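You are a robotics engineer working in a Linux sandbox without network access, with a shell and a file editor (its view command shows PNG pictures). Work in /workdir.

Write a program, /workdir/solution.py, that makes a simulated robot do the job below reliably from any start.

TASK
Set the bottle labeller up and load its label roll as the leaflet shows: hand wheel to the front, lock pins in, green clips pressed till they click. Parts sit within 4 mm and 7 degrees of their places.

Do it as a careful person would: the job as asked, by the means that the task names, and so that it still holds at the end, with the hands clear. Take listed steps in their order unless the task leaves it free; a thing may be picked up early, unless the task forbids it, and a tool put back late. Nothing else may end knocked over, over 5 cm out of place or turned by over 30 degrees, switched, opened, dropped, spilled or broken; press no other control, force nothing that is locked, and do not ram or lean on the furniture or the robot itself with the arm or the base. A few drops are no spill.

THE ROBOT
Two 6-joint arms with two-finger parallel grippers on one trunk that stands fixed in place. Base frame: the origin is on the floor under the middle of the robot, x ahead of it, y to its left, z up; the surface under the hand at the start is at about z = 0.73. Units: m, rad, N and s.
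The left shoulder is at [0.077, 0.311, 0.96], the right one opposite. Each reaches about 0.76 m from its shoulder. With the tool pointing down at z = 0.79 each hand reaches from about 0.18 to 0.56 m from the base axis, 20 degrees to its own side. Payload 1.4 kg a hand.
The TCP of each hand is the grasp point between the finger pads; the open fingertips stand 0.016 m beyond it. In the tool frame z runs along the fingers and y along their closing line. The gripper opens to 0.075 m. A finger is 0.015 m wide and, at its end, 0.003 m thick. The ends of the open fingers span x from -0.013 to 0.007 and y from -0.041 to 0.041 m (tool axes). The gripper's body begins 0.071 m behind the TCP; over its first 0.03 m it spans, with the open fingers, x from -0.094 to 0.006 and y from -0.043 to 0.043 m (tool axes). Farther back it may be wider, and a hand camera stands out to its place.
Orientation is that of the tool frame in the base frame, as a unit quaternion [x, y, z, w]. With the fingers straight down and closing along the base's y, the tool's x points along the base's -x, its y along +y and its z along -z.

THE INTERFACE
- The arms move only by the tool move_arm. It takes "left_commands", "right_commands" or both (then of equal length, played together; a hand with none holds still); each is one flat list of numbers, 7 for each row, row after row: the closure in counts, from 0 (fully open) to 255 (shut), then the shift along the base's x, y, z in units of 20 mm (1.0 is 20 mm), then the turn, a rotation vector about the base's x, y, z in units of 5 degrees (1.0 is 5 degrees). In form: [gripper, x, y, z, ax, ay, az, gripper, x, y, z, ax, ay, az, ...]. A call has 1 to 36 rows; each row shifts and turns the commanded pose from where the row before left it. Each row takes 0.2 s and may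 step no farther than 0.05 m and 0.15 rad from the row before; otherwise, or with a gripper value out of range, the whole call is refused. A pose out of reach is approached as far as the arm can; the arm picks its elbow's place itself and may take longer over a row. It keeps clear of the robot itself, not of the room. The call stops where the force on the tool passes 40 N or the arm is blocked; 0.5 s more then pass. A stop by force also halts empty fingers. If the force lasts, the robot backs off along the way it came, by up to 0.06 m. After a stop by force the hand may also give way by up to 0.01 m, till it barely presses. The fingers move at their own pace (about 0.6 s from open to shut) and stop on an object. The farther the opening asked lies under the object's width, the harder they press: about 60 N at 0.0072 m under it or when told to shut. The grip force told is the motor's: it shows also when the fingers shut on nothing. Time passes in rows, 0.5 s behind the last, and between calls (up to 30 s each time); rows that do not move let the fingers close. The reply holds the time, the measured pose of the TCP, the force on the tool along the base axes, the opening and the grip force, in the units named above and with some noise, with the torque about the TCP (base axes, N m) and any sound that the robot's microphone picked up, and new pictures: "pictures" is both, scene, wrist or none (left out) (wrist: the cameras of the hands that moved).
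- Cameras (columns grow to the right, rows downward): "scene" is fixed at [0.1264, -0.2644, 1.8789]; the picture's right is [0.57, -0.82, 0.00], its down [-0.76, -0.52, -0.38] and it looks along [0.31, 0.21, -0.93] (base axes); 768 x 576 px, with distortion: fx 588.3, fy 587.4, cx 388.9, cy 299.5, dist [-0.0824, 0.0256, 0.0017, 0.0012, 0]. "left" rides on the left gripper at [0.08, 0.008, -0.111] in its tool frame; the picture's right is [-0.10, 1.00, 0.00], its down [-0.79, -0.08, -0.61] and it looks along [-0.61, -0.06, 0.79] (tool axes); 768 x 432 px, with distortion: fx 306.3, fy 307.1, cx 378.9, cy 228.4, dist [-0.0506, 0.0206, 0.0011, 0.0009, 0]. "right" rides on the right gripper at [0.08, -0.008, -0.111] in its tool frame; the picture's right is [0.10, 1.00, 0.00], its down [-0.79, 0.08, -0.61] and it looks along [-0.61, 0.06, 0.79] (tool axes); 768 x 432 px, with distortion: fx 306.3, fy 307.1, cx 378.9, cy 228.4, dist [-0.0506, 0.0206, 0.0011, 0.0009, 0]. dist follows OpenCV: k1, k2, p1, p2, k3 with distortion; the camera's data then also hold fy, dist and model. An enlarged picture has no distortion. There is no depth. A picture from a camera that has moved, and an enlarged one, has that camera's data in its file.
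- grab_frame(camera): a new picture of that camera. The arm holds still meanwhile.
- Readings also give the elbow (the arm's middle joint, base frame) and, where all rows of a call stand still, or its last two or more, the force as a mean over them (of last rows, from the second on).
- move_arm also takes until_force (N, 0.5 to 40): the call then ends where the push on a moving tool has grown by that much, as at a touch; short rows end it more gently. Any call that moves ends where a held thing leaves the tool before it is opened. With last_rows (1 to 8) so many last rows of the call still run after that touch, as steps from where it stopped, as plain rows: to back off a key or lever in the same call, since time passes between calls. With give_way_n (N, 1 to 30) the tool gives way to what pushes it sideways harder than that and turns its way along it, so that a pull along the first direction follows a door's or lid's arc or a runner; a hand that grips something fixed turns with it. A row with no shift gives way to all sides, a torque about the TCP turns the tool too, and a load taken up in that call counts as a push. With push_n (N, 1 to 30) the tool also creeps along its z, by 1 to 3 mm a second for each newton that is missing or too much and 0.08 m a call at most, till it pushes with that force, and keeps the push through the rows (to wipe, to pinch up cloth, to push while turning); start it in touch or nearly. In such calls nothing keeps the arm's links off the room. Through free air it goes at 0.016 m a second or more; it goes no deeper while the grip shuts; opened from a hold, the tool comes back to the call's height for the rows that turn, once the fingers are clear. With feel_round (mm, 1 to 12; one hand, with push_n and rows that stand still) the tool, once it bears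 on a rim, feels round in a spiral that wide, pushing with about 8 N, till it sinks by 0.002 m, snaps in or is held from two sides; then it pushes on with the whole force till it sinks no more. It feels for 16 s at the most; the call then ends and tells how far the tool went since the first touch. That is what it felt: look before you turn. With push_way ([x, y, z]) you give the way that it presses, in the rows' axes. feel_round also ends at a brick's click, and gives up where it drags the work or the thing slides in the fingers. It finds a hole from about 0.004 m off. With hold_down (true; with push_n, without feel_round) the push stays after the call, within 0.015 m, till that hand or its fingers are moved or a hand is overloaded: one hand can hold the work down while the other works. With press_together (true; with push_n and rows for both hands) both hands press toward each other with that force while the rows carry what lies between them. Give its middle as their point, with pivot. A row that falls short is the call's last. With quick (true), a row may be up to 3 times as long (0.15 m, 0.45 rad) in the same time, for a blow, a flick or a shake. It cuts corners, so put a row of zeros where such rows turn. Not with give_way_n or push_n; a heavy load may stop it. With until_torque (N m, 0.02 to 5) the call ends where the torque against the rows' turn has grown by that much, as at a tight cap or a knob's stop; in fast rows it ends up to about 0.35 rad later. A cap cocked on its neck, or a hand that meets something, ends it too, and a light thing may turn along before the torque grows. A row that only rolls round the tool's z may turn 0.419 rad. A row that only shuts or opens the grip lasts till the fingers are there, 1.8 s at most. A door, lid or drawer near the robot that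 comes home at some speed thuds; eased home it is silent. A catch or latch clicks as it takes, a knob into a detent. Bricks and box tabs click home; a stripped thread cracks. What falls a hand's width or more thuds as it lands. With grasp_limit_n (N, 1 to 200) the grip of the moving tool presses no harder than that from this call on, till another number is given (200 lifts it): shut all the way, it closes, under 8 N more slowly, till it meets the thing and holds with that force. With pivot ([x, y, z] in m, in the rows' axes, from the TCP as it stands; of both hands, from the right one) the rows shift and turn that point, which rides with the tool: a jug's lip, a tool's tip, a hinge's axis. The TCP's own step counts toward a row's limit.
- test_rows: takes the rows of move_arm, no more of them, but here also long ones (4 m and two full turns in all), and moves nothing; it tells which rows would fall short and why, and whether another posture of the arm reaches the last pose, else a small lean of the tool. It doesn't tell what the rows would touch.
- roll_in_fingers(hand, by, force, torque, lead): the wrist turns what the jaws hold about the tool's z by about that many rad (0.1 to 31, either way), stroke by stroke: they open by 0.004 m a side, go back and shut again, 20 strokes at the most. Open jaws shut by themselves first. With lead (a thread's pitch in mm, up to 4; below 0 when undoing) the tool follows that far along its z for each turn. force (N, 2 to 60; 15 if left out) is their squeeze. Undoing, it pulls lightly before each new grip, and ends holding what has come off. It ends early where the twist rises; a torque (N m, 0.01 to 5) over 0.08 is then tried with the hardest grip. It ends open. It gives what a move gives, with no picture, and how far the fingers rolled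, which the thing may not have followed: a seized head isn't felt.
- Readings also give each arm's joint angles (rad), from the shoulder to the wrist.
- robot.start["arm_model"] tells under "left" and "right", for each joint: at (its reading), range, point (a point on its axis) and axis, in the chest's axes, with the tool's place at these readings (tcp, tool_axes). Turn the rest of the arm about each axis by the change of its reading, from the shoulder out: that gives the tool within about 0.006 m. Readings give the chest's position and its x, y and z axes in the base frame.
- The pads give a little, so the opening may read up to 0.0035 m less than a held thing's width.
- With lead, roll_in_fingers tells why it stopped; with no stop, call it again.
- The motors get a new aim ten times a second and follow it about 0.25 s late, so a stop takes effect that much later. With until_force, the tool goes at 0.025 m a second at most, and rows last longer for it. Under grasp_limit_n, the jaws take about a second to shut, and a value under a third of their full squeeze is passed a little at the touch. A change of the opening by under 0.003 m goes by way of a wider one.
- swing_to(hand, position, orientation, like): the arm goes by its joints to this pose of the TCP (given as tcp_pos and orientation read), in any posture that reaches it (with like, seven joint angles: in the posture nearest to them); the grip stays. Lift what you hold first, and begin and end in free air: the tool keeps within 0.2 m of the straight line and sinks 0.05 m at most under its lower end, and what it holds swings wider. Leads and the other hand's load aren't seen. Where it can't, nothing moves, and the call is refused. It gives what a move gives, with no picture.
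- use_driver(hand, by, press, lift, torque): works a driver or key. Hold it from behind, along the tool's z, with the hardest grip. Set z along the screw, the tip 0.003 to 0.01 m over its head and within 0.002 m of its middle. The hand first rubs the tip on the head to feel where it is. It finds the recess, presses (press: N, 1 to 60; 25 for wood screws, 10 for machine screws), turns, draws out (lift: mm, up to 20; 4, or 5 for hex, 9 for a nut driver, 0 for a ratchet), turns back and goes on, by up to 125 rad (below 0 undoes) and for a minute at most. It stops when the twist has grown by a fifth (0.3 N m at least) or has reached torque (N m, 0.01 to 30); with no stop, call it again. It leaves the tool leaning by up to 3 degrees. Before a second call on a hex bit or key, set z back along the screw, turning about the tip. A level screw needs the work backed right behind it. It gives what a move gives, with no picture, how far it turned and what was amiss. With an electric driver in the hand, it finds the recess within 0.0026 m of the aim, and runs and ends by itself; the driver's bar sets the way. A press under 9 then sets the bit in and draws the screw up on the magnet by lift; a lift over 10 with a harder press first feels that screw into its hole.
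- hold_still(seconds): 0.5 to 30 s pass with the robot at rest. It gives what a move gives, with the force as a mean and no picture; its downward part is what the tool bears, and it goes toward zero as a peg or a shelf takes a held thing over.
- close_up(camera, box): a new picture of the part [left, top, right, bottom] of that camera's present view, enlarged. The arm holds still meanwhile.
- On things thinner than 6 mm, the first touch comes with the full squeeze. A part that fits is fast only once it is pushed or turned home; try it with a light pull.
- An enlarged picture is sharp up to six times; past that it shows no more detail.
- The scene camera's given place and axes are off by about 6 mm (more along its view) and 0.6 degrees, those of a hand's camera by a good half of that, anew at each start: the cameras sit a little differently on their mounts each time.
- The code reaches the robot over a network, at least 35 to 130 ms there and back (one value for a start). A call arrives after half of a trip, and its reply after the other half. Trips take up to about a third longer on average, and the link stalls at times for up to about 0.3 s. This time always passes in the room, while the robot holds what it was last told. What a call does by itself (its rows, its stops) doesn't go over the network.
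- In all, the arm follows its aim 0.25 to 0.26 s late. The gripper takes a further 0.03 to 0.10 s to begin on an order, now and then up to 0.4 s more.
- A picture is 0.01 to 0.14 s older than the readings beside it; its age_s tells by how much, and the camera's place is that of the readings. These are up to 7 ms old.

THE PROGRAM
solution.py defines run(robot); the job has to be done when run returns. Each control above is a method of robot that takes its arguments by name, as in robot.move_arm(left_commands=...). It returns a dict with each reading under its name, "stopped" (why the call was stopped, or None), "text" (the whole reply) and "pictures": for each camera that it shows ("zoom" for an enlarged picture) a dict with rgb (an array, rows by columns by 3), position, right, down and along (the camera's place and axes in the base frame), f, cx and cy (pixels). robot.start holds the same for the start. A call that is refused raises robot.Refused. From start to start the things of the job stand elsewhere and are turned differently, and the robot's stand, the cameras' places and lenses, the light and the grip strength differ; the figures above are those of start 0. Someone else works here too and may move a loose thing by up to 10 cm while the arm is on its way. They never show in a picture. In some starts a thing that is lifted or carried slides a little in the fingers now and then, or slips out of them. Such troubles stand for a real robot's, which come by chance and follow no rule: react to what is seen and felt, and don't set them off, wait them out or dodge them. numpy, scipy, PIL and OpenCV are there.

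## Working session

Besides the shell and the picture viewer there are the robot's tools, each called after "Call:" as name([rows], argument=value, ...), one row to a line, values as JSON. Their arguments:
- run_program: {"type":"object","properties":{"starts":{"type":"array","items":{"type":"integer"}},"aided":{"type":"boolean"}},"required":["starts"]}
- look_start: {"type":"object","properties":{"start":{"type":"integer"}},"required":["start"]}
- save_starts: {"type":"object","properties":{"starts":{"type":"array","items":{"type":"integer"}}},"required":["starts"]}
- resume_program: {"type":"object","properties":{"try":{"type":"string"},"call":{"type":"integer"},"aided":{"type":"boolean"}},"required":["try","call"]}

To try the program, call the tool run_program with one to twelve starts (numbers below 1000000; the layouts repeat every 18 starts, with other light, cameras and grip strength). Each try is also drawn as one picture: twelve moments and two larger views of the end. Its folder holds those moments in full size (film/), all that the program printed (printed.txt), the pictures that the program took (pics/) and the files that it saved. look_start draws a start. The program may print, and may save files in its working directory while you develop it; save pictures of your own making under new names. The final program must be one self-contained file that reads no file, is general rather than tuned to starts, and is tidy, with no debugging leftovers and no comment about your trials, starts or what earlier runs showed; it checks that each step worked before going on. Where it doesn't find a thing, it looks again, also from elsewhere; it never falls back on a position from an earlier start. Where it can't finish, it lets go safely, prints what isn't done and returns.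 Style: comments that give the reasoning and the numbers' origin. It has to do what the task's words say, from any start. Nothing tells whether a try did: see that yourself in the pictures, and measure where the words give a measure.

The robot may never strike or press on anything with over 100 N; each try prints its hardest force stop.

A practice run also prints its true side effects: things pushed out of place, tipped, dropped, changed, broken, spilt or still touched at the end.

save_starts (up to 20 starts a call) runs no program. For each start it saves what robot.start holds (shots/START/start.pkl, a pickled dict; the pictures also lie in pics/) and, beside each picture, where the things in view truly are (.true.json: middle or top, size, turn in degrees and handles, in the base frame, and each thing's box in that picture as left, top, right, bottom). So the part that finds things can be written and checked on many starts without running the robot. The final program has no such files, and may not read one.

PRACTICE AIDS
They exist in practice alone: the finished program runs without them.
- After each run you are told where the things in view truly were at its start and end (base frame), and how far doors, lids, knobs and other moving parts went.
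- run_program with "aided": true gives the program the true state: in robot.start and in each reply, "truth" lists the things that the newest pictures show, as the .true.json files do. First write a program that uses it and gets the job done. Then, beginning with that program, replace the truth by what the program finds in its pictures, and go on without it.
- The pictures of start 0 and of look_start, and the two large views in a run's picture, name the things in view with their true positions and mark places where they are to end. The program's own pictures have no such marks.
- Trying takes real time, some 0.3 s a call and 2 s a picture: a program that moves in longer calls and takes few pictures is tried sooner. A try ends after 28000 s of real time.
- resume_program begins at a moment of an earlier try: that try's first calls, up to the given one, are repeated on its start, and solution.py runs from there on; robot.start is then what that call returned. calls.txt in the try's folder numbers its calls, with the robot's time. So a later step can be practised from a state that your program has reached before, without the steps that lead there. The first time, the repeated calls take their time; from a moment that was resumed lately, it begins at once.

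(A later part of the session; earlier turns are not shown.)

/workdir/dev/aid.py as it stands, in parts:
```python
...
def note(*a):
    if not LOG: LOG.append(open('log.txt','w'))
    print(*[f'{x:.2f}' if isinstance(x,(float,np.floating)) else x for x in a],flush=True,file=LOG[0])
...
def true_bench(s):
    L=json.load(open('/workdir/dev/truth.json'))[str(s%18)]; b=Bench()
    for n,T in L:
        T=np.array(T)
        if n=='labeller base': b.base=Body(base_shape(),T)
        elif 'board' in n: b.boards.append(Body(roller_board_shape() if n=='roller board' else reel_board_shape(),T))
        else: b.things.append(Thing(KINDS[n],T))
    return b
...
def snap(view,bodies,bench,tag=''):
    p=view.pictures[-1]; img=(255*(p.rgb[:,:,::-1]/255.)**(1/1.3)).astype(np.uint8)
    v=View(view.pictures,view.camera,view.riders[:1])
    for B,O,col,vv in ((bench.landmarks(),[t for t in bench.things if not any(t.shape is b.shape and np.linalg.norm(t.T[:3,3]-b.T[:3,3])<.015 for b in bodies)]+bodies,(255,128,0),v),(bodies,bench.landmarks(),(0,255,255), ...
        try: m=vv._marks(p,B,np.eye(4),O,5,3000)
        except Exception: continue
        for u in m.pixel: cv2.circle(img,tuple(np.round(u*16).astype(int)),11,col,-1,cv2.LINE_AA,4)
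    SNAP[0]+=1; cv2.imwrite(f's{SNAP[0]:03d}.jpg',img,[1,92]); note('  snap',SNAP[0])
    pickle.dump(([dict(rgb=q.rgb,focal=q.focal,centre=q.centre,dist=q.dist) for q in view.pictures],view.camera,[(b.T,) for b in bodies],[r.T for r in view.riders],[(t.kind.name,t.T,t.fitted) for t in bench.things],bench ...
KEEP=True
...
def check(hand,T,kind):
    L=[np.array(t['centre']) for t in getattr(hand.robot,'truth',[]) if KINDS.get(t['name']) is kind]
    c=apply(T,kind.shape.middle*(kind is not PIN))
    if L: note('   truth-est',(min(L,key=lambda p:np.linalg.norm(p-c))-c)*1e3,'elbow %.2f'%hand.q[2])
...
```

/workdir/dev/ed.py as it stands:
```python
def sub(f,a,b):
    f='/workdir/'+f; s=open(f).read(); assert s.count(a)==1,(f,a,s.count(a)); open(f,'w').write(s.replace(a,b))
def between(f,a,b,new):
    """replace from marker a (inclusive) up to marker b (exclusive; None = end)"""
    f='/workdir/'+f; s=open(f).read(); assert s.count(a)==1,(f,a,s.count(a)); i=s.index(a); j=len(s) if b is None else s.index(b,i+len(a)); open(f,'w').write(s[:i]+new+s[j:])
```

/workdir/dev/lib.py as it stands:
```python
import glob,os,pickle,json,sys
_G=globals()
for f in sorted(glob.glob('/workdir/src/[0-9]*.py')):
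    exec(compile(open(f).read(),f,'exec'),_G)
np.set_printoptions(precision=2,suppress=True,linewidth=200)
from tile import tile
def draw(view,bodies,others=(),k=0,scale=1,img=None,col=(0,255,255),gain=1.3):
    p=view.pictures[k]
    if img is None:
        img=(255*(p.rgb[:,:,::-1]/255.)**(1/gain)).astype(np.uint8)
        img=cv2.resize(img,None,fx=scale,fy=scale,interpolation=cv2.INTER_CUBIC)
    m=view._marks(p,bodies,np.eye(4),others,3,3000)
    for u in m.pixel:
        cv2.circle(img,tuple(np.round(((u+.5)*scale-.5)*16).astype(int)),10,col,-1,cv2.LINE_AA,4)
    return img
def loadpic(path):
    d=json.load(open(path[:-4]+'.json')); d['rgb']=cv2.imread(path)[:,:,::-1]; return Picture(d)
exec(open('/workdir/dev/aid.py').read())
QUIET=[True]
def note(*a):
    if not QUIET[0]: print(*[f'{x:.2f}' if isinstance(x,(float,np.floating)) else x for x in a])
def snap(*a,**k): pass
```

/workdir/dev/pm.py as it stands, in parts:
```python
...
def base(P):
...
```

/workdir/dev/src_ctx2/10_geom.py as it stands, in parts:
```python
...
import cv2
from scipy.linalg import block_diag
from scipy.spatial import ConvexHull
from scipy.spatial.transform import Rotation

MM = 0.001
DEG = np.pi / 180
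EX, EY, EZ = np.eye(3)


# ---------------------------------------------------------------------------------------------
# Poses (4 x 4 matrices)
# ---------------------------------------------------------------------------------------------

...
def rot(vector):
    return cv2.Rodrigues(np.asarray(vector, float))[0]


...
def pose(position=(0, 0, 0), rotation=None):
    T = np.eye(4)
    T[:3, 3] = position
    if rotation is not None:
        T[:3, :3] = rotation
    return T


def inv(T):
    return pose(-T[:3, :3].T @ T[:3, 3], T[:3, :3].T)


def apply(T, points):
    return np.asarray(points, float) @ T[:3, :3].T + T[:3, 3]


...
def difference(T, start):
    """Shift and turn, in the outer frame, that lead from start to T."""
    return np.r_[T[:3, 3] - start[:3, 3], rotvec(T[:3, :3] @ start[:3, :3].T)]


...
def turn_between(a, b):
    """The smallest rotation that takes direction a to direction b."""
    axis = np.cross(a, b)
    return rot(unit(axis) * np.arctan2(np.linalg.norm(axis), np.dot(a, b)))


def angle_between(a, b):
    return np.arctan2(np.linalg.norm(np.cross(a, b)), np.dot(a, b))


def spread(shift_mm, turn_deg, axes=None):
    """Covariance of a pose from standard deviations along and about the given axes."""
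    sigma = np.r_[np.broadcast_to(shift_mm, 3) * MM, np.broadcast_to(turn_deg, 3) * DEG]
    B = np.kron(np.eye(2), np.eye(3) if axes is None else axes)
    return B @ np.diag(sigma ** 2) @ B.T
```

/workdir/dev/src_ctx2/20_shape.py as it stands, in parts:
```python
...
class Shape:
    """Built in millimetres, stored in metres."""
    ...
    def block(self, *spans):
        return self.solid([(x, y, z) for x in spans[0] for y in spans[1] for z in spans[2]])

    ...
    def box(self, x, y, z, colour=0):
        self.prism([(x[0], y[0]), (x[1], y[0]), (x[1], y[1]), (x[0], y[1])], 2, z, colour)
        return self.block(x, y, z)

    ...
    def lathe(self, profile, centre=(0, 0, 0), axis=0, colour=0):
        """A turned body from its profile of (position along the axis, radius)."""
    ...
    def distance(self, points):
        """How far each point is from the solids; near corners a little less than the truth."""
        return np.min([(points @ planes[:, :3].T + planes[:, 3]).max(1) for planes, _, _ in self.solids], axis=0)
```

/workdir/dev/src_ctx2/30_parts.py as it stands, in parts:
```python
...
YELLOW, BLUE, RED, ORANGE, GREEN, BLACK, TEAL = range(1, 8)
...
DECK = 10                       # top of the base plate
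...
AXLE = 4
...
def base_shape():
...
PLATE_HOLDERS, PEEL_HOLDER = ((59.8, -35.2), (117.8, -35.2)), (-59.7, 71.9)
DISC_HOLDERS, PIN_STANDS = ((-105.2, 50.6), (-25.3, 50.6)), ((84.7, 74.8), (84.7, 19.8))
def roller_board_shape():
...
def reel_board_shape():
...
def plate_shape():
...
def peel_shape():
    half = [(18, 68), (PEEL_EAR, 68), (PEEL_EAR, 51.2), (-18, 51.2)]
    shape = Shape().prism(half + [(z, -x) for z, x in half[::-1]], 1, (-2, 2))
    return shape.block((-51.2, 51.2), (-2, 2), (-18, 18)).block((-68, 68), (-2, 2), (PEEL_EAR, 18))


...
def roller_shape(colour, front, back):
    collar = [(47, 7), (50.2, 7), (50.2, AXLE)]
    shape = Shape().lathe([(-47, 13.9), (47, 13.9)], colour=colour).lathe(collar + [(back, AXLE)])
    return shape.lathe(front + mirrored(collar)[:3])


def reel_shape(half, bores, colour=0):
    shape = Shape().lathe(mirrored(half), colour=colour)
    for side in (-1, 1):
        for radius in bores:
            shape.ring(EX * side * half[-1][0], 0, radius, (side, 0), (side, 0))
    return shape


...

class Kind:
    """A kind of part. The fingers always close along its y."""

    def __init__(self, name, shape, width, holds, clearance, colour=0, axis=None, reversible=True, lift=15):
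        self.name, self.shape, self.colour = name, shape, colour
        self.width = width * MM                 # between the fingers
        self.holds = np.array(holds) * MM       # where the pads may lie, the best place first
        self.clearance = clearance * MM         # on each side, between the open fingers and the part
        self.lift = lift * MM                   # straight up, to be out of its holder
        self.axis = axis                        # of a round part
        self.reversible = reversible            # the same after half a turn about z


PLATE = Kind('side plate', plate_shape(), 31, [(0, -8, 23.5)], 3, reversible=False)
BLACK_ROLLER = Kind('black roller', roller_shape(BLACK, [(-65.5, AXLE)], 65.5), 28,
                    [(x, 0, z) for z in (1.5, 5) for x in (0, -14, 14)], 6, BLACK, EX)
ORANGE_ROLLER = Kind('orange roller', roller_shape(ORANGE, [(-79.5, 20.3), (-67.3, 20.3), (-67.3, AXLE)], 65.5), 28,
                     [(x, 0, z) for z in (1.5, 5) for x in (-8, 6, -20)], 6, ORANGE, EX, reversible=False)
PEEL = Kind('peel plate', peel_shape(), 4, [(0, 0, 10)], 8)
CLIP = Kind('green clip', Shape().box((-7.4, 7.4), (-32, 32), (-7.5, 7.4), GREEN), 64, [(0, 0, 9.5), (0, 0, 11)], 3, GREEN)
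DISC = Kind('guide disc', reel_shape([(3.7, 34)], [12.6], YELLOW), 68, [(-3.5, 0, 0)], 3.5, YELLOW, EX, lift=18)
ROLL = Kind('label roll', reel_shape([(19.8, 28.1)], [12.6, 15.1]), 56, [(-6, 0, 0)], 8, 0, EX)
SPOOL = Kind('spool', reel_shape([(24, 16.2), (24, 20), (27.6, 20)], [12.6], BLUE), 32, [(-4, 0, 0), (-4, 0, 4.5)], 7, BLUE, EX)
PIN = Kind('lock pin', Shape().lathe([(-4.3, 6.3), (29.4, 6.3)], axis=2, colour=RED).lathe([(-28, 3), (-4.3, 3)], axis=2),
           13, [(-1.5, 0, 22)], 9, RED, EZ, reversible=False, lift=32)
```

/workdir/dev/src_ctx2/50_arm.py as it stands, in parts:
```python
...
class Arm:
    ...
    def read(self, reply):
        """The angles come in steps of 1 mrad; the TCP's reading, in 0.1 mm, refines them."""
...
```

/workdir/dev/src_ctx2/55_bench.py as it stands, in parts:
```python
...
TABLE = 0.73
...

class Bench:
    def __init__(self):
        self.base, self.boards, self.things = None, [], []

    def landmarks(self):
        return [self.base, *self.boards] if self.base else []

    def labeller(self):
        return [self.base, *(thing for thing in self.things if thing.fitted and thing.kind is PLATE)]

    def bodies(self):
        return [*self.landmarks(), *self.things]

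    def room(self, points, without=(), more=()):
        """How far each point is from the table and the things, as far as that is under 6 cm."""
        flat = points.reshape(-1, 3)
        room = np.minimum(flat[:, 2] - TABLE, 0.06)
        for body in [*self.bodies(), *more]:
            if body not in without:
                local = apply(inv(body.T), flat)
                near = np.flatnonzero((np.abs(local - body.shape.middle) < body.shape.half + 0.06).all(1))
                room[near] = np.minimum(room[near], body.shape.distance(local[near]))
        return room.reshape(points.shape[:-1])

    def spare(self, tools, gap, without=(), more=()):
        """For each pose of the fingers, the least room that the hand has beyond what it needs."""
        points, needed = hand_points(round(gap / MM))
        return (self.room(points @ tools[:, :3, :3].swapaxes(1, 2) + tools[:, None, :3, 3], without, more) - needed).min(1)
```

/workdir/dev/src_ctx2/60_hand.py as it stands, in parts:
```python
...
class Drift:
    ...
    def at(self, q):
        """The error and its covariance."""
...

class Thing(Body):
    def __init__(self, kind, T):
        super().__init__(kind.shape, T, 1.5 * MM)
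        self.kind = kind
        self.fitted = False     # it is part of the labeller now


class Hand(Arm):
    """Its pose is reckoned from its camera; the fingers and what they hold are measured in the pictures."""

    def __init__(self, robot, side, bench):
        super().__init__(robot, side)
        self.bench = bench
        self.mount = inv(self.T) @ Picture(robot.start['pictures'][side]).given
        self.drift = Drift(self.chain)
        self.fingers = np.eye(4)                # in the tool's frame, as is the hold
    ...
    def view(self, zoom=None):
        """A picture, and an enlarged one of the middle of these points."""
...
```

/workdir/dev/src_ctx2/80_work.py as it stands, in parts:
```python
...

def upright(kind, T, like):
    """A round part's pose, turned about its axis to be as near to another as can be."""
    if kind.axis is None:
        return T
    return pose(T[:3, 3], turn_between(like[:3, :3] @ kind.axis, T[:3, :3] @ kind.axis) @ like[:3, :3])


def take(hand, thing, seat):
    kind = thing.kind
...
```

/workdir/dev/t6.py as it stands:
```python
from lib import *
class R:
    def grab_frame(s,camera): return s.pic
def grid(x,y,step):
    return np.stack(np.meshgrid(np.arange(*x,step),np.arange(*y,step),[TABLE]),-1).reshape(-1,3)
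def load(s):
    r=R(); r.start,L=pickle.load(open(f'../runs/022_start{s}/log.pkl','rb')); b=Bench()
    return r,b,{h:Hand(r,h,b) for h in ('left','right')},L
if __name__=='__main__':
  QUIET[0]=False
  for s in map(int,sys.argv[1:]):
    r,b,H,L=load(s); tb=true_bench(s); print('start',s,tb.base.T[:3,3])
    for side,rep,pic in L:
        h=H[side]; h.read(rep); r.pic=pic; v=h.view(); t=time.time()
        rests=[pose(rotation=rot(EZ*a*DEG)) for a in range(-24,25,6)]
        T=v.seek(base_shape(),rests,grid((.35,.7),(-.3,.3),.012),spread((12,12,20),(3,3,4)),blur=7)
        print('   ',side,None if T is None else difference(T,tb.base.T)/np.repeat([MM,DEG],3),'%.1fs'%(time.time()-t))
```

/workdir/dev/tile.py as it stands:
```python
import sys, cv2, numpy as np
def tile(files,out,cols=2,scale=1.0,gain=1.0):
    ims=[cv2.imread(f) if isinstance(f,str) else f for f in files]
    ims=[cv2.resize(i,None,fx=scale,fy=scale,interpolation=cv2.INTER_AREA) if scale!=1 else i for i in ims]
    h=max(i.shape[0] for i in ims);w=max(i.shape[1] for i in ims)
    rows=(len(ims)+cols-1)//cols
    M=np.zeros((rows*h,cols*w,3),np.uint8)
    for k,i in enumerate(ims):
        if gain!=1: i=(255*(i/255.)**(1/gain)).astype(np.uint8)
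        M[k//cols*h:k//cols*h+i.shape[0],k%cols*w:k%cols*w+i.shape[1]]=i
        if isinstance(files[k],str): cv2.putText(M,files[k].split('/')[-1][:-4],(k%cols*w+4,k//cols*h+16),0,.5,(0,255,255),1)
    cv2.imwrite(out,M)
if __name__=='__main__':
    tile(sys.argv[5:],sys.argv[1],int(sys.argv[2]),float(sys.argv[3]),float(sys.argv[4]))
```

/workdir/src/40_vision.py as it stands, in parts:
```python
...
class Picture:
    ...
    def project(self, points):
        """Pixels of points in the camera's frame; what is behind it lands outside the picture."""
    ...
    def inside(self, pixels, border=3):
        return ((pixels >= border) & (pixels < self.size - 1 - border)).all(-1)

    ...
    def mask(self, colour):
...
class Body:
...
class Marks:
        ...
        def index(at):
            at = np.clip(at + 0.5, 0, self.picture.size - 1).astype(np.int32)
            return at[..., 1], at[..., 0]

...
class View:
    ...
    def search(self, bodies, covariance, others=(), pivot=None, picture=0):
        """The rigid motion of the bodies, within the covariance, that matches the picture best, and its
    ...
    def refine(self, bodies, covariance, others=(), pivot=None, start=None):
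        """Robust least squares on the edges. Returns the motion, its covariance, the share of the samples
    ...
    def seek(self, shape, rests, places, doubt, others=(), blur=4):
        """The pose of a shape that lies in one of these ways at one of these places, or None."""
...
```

```bash
cd /workdir; PYTHONPATH=dev python3 - <<'E'
from ed import *
sub('src/10_geom.py',"from scipy.linalg import block_diag\n","from scipy.linalg import block_diag\nfrom scipy.optimize import least_squares\n")
sub('src/10_geom.py',"""EX, EY, EZ = np.eye(3)
""","""EX, EY, EZ = np.eye(3)


class Mishap(Exception):
    \"\"\"A step didn't turn out as it should.\"\"\"
""")
# ---- parts
between('src/30_parts.py',"class Kind:","PLATE = Kind(",'''class Kind:
    """A kind of part. The fingers always close along its y."""

    def __init__(self, name, shape, width, holds, clearance, colour=0, axis=None, reversible=True, lift=15,
                 ups=(EZ,), count=1):
        self.name, self.shape, self.colour, self.count = name, shape, colour, count
        self.width = width * MM                 # between the fingers
        self.holds = np.array(holds) * MM       # where the pads may lie, the best place first
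        self.clearance = clearance * MM         # on each side, between the open fingers and the part
        self.lift = lift * MM                   # straight up, to be out of its holder
        self.axis = axis                        # of a round part
        self.reversible = reversible            # the same after half a turn about z
        self.ups = ups                          # which of its sides can be up when it lies loose

    def rests(self):
        """Its poses on a level floor at the origin, 15 degrees apart."""
        poses = []
        for up in self.ups:
            span = 15 if up is self.axis else 180 if self.reversible and up is EZ else 360
            poses += [pose(-(self.shape.corners @ up).min() * EZ, rot(EZ * yaw * DEG) @ turn_between(up, EZ))
                      for yaw in range(0, span, 15)]
        return poses


''')
s=open('src/30_parts.py').read()
s=s[:s.index("PLATE = Kind(")]+'''PLATE = Kind('side plate', plate_shape(), 31, [(0, -8, 23.5)], 3, reversible=False, ups=(EZ, EX, -EX), count=2)
BLACK_ROLLER = Kind('black roller', roller_shape(BLACK, [(-65.5, AXLE)], 65.5), 28,
                    [(x, 0, z) for z in (1.5, 5) for x in (0, -14, 14)], 6, BLACK, EX)
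ORANGE_ROLLER = Kind('orange roller', roller_shape(ORANGE, [(-79.5, 20.3), (-67.3, 20.3), (-67.3, AXLE)], 65.5), 28,
                     [(x, 0, z) for z in (1.5, 5) for x in (-8, 6, -20)], 6, ORANGE, EX, reversible=False)
PEEL = Kind('peel plate', peel_shape(), 4, [(0, 0, 10)], 8, ups=(EZ, EY))
CLIP = Kind('green clip', Shape().box((-7.4, 7.4), (-32, 32), (-7.5, 7.4), GREEN), 64, [(0, 0, 9.5), (0, 0, 11)], 3,
            GREEN, count=2)
DISC = Kind('guide disc', reel_shape([(3.7, 34)], [12.6], YELLOW), 68, [(-3.5, 0, 0)], 3.5, YELLOW, EX, lift=18,
            ups=(EZ, EX), count=2)
ROLL = Kind('label roll', reel_shape([(19.8, 28.1)], [12.6, 15.1]), 56, [(-6, 0, 0)], 8, 0, EX, ups=(EZ, EX))
SPOOL = Kind('spool', reel_shape([(24, 16.2), (24, 20), (27.6, 20)], [12.6], BLUE), 32, [(-4, 0, 0), (-4, 0, 4.5)], 7,
             BLUE, EX, ups=(EZ, EX))
PIN = Kind('lock pin', Shape().lathe([(-4.3, 6.3), (29.4, 6.3)], axis=2, colour=RED).lathe([(-28, 3), (-4.3, 3)], axis=2),
           13, [(-1.5, 0, 22)], 9, RED, EZ, reversible=False, lift=32, ups=(EX,), count=2)
KINDS = ORANGE_ROLLER, SPOOL, CLIP, DISC, PIN, BLACK_ROLLER, ROLL, PLATE, PEEL      # the easiest to see first

# The boards, each with the parts that stand in its holders.
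BOARD = 8       # thickness
BOARDS = ((roller_board_shape(), [*((PLATE, (*place, BOARD + 27.5)) for place in PLATE_HOLDERS),
                                  (PEEL, (*PEEL_HOLDER, BOARD + 18))]),
          (reel_board_shape(), [*((DISC, (*place, BOARD + 34)) for place in DISC_HOLDERS),
                                *((PIN, (*place, 40)) for place in PIN_STANDS)]))
'''
open('src/30_parts.py','w').write(s)
sub('dev/aid.py',"KINDS={","NAMES={"); 
s=open('dev/aid.py').read().replace("KINDS[","NAMES[").replace("KINDS.values()","KINDS").replace("KINDS.get","NAMES.get"); open('dev/aid.py','w').write(s)
# ---- bench
between('src/55_bench.py',"class Bench:","    def room(",'''def grid(x, y, step):
    return np.stack(np.meshgrid(np.arange(*x, step), np.arange(*y, step), [TABLE]), -1).reshape(-1, 3)


class Thing(Body):
    def __init__(self, kind, T):
        super().__init__(kind.shape, T, 1.5 * MM)
        self.kind = kind
        self.fitted = False     # it is part of the labeller now


class Bench:
    # Behind the labeller stand a basket and the leaflet; the hands keep out of this space (mm).
    BACK = Shape().block((165, 400), (-150, 220), (0, 110)).block((215, 400), (-600, -150), (0, 110))

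    def __init__(self):
        self.base, self.boards, self.things = None, [], []

    def landmarks(self):
        return [self.base, *self.boards] if self.base else []

    def labeller(self):
        return [self.base, *(thing for thing in self.things if thing.fitted and thing.kind is PLATE)]

    def bodies(self, without=()):
        return [body for body in (*self.landmarks(), *self.things) if body not in without]

    def missing(self):
        return [kind for kind in KINDS for _ in range(kind.count - sum(thing.kind is kind for thing in self.things))]

    def floor(self, points):
        """The points, set down on the table or on the board that lies there."""
        points = np.array(points) * (1, 1, 0) + TABLE * EZ
        for body in self.landmarks():
            on = (np.abs(apply(inv(body.T), points) - body.shape.middle) < body.shape.half)[:, :2].all(1)
            points[on, 2] = TABLE + (DECK if body is self.base else BOARD) * MM
        return points

''')
sub('src/55_bench.py',"""        for body in [*self.bodies(), *more]:
            if body not in without:
                local = apply(inv(body.T), flat)
                near = np.flatnonzero((np.abs(local - body.shape.middle) < body.shape.half + 0.06).all(1))
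                room[near] = np.minimum(room[near], body.shape.distance(local[near]))
""","""        for body in [*self.bodies(without), Body(self.BACK, self.base.T)] if self.base else []:
            local = apply(inv(body.T), flat)
            near = np.flatnonzero((np.abs(local - body.shape.middle) < body.shape.half + 0.06).all(1))
            room[near] = np.minimum(room[near], body.shape.distance(local[near]))
""")
for f in ('src/55_bench.py','src/70_plan.py'):
    s=open(f).read().replace(", more=()","").replace(", without, more)",", without)"); open(f,'w').write(s)
s=open('src/55_bench.py').read().rstrip('\n')+'''

    def inspect(self, view, thing, doubt):
        """Correct a lying part's pose. Was it there? None if too little of its place is in view."""
        kind, others = thing.kind, self.bodies([thing])
        if kind is PEEL and thing.T[2, 2] > 0.9:
            # It is seen edge on, which tells little of its height and tilt; but what it stands on fixes them.
            known = spread((50, 50, 0.5), (50, 0.3, 50), thing.T[:3, :3])
            doubt = np.linalg.inv(np.linalg.inv(doubt) + np.linalg.inv(known))
        ways = [thing]
        if kind in (PLATE, ORANGE_ROLLER) and not thing.fitted:
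            ways.append(thing.at(thing.T @ pose(rotation=rot(np.pi * EZ))))
        (start, _), body = max(((view.search([way], doubt, others), way) for way in ways), key=lambda row: row[0][1])
        motion, _, share, count = view.refine([body], doubt, others, start=start)
        note('sight', kind.name, share, count, difference(motion @ body.T, thing.T) / np.repeat([MM, DEG], 3))
        if count < 30:
            return None
        if share > view.FAIR_SHARE:
            thing.T = upright(kind, motion @ body.T, body.T)
        return share > view.FAIR_SHARE

    def find_boards(self, view):
        for shape, parts in BOARDS:
            if all(board.shape is not shape for board in self.boards):
                places = grid(self.base.T[0, 3] + np.array([-0.15, 0.1]), view.camera[1, 3] + np.array([-0.2, 0.2]), 0.008)
                rests = [pose(rotation=self.base.T[:3, :3] @ rot(EZ * yaw * DEG)) for yaw in range(-20, 21, 4)]
                T = view.seek(shape, rests, places[self.room(places) > -0.01], spread((6, 6, 0.5), (0.1, 0.1, 2)),
                              self.bodies(), blur=5)
                if T is not None:
                    self.boards.append(Body(shape, T))
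                    self.things += [Thing(kind, T @ pose(np.array(place) * MM)) for kind, place in parts]

    def follow_boards(self, view):
        """The boards lie loose and get nudged, and the parts on them go along."""
        for board in self.boards:
            motion, _, share, count = view.refine([board], spread((1.5, 1.5, 0.01), (0.01, 0.01, 0.4)), self.bodies([board]))
            if share > view.FAIR_SHARE and count > 150:
                for thing in self.things:
                    if board.shape.distance(apply(inv(board.T), [thing.T[:3, 3]])) < 0.045 and not thing.fitted:
                        thing.T = motion @ thing.T
                board.T = motion @ board.T

    def find_parts(self, view, reach):
        """Look for the parts that are missing, within this distance to the camera's left and right."""
        picture, eye = view.pictures[0], view.camera[:3, 3]
        places = self.floor(grid(self.base.T[0, 3] + np.array([-0.25, 0.2]), eye[1] + np.array([-reach, reach]), 0.005))
        for kind in self.missing():
            pixels = picture.project(apply(inv(view.camera), places + min(kind.shape.half) * EZ))
            likely = picture.inside(pixels)
            if kind.colour:
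                tinted = cv2.dilate(picture.mask(kind.colour).astype(np.uint8), np.ones((15, 15)))
                likely[likely] = tinted[tuple(pixels[likely, ::-1].astype(int).T)]
            if likely.any():
                T = view.seek(kind.shape, kind.rests(), places[likely], spread(4, (3, 3, 5)), self.bodies())
                note('find', kind.name, None if T is None else T[:3, 3] / MM)
                if T is not None:
                    self.things.append(Thing(kind, T))


'''
s=s.replace('''def grid(x''','''def upright(kind, T, like):
    """A round part's pose, turned about its axis to be as near to another as can be."""
    if kind.axis is None:
        return T
    return pose(T[:3, 3], turn_between(like[:3, :3] @ kind.axis, T[:3, :3] @ kind.axis) @ like[:3, :3])


def grid(x''')
open('src/55_bench.py','w').write(s)
between('src/60_hand.py',"class Thing(Body):","class Hand(Arm):","")
E
cat > dev/t7.py <<'E'
from t6 import *
from scipy.optimize import least_squares
for s in map(int,sys.argv[1:]):
    r,b,H,L=load(s); tb=true_bench(s); print('start',s); S=[]; t=time.time()
    f=f'/tmp/base{s}.pkl'; cache=pickle.load(open(f,'rb')) if os.path.exists(f) else {}
    for k,(side,rep,pic) in enumerate(L):
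        h=H[side]; h.read(rep); r.pic=pic; v=h.view()
        if k not in cache: cache[k]=v.seek(base_shape(),[pose(rotation=rot(EZ*a*DEG)) for a in range(-24,25,6)],grid((.35,.7),(-.3,.3),.012),spread((12,12,20),4),blur=7)
        S.append((h,h.q,h.T,v,cache[k]))
    pickle.dump(cache,open(f,'wb'))
    B=lambda p: pose((p[0],p[1],TABLE),rot(EZ*p[2]))
    p=least_squares(lambda p:np.concatenate([np.linalg.solve(np.linalg.cholesky(h.drift.at(q)[1]),difference(B(p)@inv(T)@R,R)) for h,q,R,v,T in S]),[.5,0,0]).x
    print('  base',difference(B(p),tb.base.T)/np.repeat([MM,DEG],3)); b.base=Body(base_shape(),B(p))
    for h,q,R,v,T in S: v.camera=B(p)@inv(T)@v.camera
    for h,q,R,v,T in S: b.find_boards(v)
    for h,q,R,v,T in S: b.find_parts(v,.22)
    C=tb.base.T@inv(b.base.T); out=[]
    for x in b.boards:
        y=min(tb.boards,key=lambda y:np.linalg.norm((C@x.T-y.T)[:3,3])); out.append('board %s'%np.round(difference(C@x.T,y.T)/np.repeat([MM,DEG],3),1)[[0,1,5]])
    for x in b.things:
        y=min([y for y in tb.things if y.kind is x.kind],key=lambda y:np.linalg.norm((C@x.T-y.T)[:3,3])); ax=EZ if x.kind is PIN else EX
        a=angle_between((C@x.T)[:3,:3]@ax,y.T[:3,:3]@ax)/DEG; a=min(a,180-a) if x.kind.reversible else a
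        d=np.linalg.norm((C@x.T-y.T)[:3,3])/MM
        if d>4 or a>4: out.append('%s %s/%.0f'%(x.kind.name,np.round((C@x.T-y.T)[:3,3]/MM),a))
    print('  ',' | '.join(out),'MISSING',[k.name for k in b.missing()],'%.0fs'%(time.time()-t),flush=True)
E
cd dev; (python3 t7.py 1 3 4 5 6 > /tmp/o1 2>&1 & python3 t7.py 8 11 13 14 > /tmp/o2 2>&1; wait); cat /tmp/o1 /tmp/o2
```

```text
start 1
  base [ 3.4 -4.   0.   0.   0.  -0.2]
   board [ 0.9 -1.   0.3] | board [-1.   0.3 -0.4] | orange roller [ 5.  2. -2.]/3 | label roll [  84. -544.    1.]/11 MISSING ['spool', 'green clip'] 74s
start 3
  base [ 1.2 -4.   0.   0.   0.  -0.5]
   board [-1.4 -0.9 -0.2] | spool [ 4.  4. -7.]/1 | green clip [  9. -18.  -8.]/13 | peel plate [ 7. -5. -7.]/1 | green clip [12.  3. -7.]/1 | black roller [ 4. -1. -4.]/1 | label roll [ 252. -664.   -7.]/76 | side plate [ 8. -0. -6.]/4 | side plate [-21. 853.  -6.]/90 MISSING [] 216s
start 4
  base [ 0.7 -4.2  0.   0.   0.  -0.4]
   board [0.9 0.1 0.3] | board [-1.   0.4  0.6] | spool [ 2.  2. -4.]/1 | black roller [ 4. -2. -3.]/5 | label roll [  16. -471.   -8.]/50 | orange roller [ 2. -3. -2.]/5 | green clip [-113.  347.    1.]/5 | green clip [ 88. 800.  -8.]/77 MISSING [] 61s
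start 5
  base [ 3.7 -1.5  0.   0.   0.  -0.2]
   board [ 1.2 -1.4  0.3] | board [-2.1 -0.5  0.6] | orange roller [ 5.  2. -4.]/4 MISSING [] 75s
start 6
  base [ 4.8 -2.3  0.   0.   0.  -1.5]
   board [2.8 1.  0.2] | board [-0.6  1.   0.1] | orange roller [13. 12. -1.]/4 | black roller [ 7. -3. -8.]/1 | label roll [ 271. -357.   -8.]/14 | green clip [-1. -5.  3.]/1 MISSING [] 56s
start 8
  base [ 4.2  0.6  0.   0.   0.  -0.5]
   board [0.6 0.4 0.1] | board [-1.9  0.5  0.6] | black roller [ 3. -4. -1.]/2 | spool [-1.  2. -2.]/7 | green clip [-112.  317.    0.]/0 | label roll [ 1. -1. -1.]/6 MISSING ['green clip'] 85s
start 11
  base [ 1.  -1.   0.   0.   0.  -0.6]
   board [1.5 0.4 0.6] | board [-2.1  1.1 -0.3] | orange roller [-4.  6.  9.]/6 | spool [-4. -7.  6.]/0 | black roller [-78. 407.   7.]/89 MISSING ['green clip', 'green clip'] 68s
start 13
  base [1.5 3.3 0.  0.  0.  0.7]
   board [ 0.4 -0.5 -1. ] | board [-0.5  2.2  0.1] | orange roller [ 7. -4. -5.]/6 | green clip [ 4.  0. -2.]/2 MISSING [] 75s
start 14
  base [ 0.2  0.9  0.   0.   0.  -0.4]
   board [ 0.7 -0.8  0.1] | board [ 0.   1.2 -0. ] | orange roller [ 3. -3. -2.]/4 | green clip [ 4.  1. -2.]/8 | black roller [ 5. -2. -7.]/1 | label roll [ 238. -345.   -7.]/44 MISSING [] 62s
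```

```bash
cd /workdir/dev; cat > t8.py <<'E'
from t6 import *
import lib
def setup(s):
    r,b,H,L=load(s); tb=true_bench(s); cache=pickle.load(open(f'/tmp/base{s}.pkl','rb')); V=[]
    for k,(side,rep,pic) in enumerate(L):
        h=H[side]; h.read(rep); r.pic=pic; v=h.view(); v.camera=tb.base.T@inv(cache[k])@v.camera
        m,_,sh,n=v.refine(tb.landmarks(),spread(3,1),tb.things); v.camera=inv(m)@v.camera; V.append(v)
    return tb,V
if __name__=='__main__':
  I=[]
  for s in map(int,sys.argv[1:]):
    tb,V=setup(s); out=[]; row=[]
    for t in tb.things:
        if t.kind in (CLIP,ROLL,SPOOL,BLACK_ROLLER,ORANGE_ROLLER):
            R=[]
            for v in V:
                if abs(v.camera[1,3]-t.T[1,3])<.22:
                    o=tb.bodies([t]); m,sc=v.search([t],spread(3,2),o); m,_,sh,n=v.refine([t],spread(3,2),o,start=m); R.append((n,sc,sh,v))
            if R:
                n,sc,sh,v=max(R,key=lambda r:r[0]); out.append('%s %.2f/%.2f/%d'%(t.kind.name.split()[-1 if t.kind in (CLIP,ROLL) else 0],sc,sh,n))
                u=v.pictures[0].project(apply(inv(v.camera),t.T[:3,3])); row.append(cv2.resize(cv2.getRectSubPix(v.pictures[0].rgb[:,:,::-1].copy(),(70,70),tuple(u)),None,fx=2,fy=2))
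    print(s,' '.join(out)); I.append(np.vstack(row+[np.zeros((140,140,3),np.uint8)]*(6-len(row))))
  cv2.imwrite('../pics/t.png',np.hstack(I))
E
python3 t8.py 1 3 4 5 6 8 11 13 14
```

```text
1 roll 0.74/0.76/63 spool 0.72/0.53/106 orange 0.96/0.78/130 black 1.02/0.82/112 clip 1.12/0.85/39 clip 0.00/0.00/0
3 roll 0.79/0.94/100 spool 1.02/0.89/135 orange 0.98/0.82/154 black 0.90/0.79/117 clip 1.04/0.71/38 clip 1.06/0.81/37
4 roll 0.53/0.47/32 spool 1.03/0.90/145 orange 0.94/0.77/115 black 0.83/0.73/129 clip 1.14/0.93/27 clip 1.22/0.93/28
5 roll 0.79/0.92/113 spool 0.91/0.77/84 orange 0.94/0.83/145 black 0.80/0.85/112 clip 1.04/0.88/40 clip 1.16/0.91/44
6 roll 0.82/0.88/99 spool 0.91/0.82/79 orange 0.78/0.66/122 black 0.90/0.80/123 clip 1.19/0.93/41 clip 1.13/0.90/39
8 roll 0.80/0.95/113 spool 0.91/0.74/150 orange 0.96/0.84/153 black 0.87/0.79/75 clip 1.07/0.76/21 clip 1.14/0.85/20
11 roll 0.86/0.97/74 spool 1.00/0.87/131 orange 1.00/0.83/159 black 1.31/0.85/20 clip 1.21/0.95/19 clip 1.23/0.96/23
13 roll 0.82/0.97/115 spool 0.99/0.91/76 orange 0.91/0.78/138 black 0.97/0.81/122 clip 1.22/0.91/35 clip 1.25/0.91/33
14 roll 0.82/0.89/122 spool 0.93/0.83/167 orange 0.96/0.78/194 black 0.91/0.80/119 clip 1.19/0.90/39 clip 1.18/0.88/40
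```

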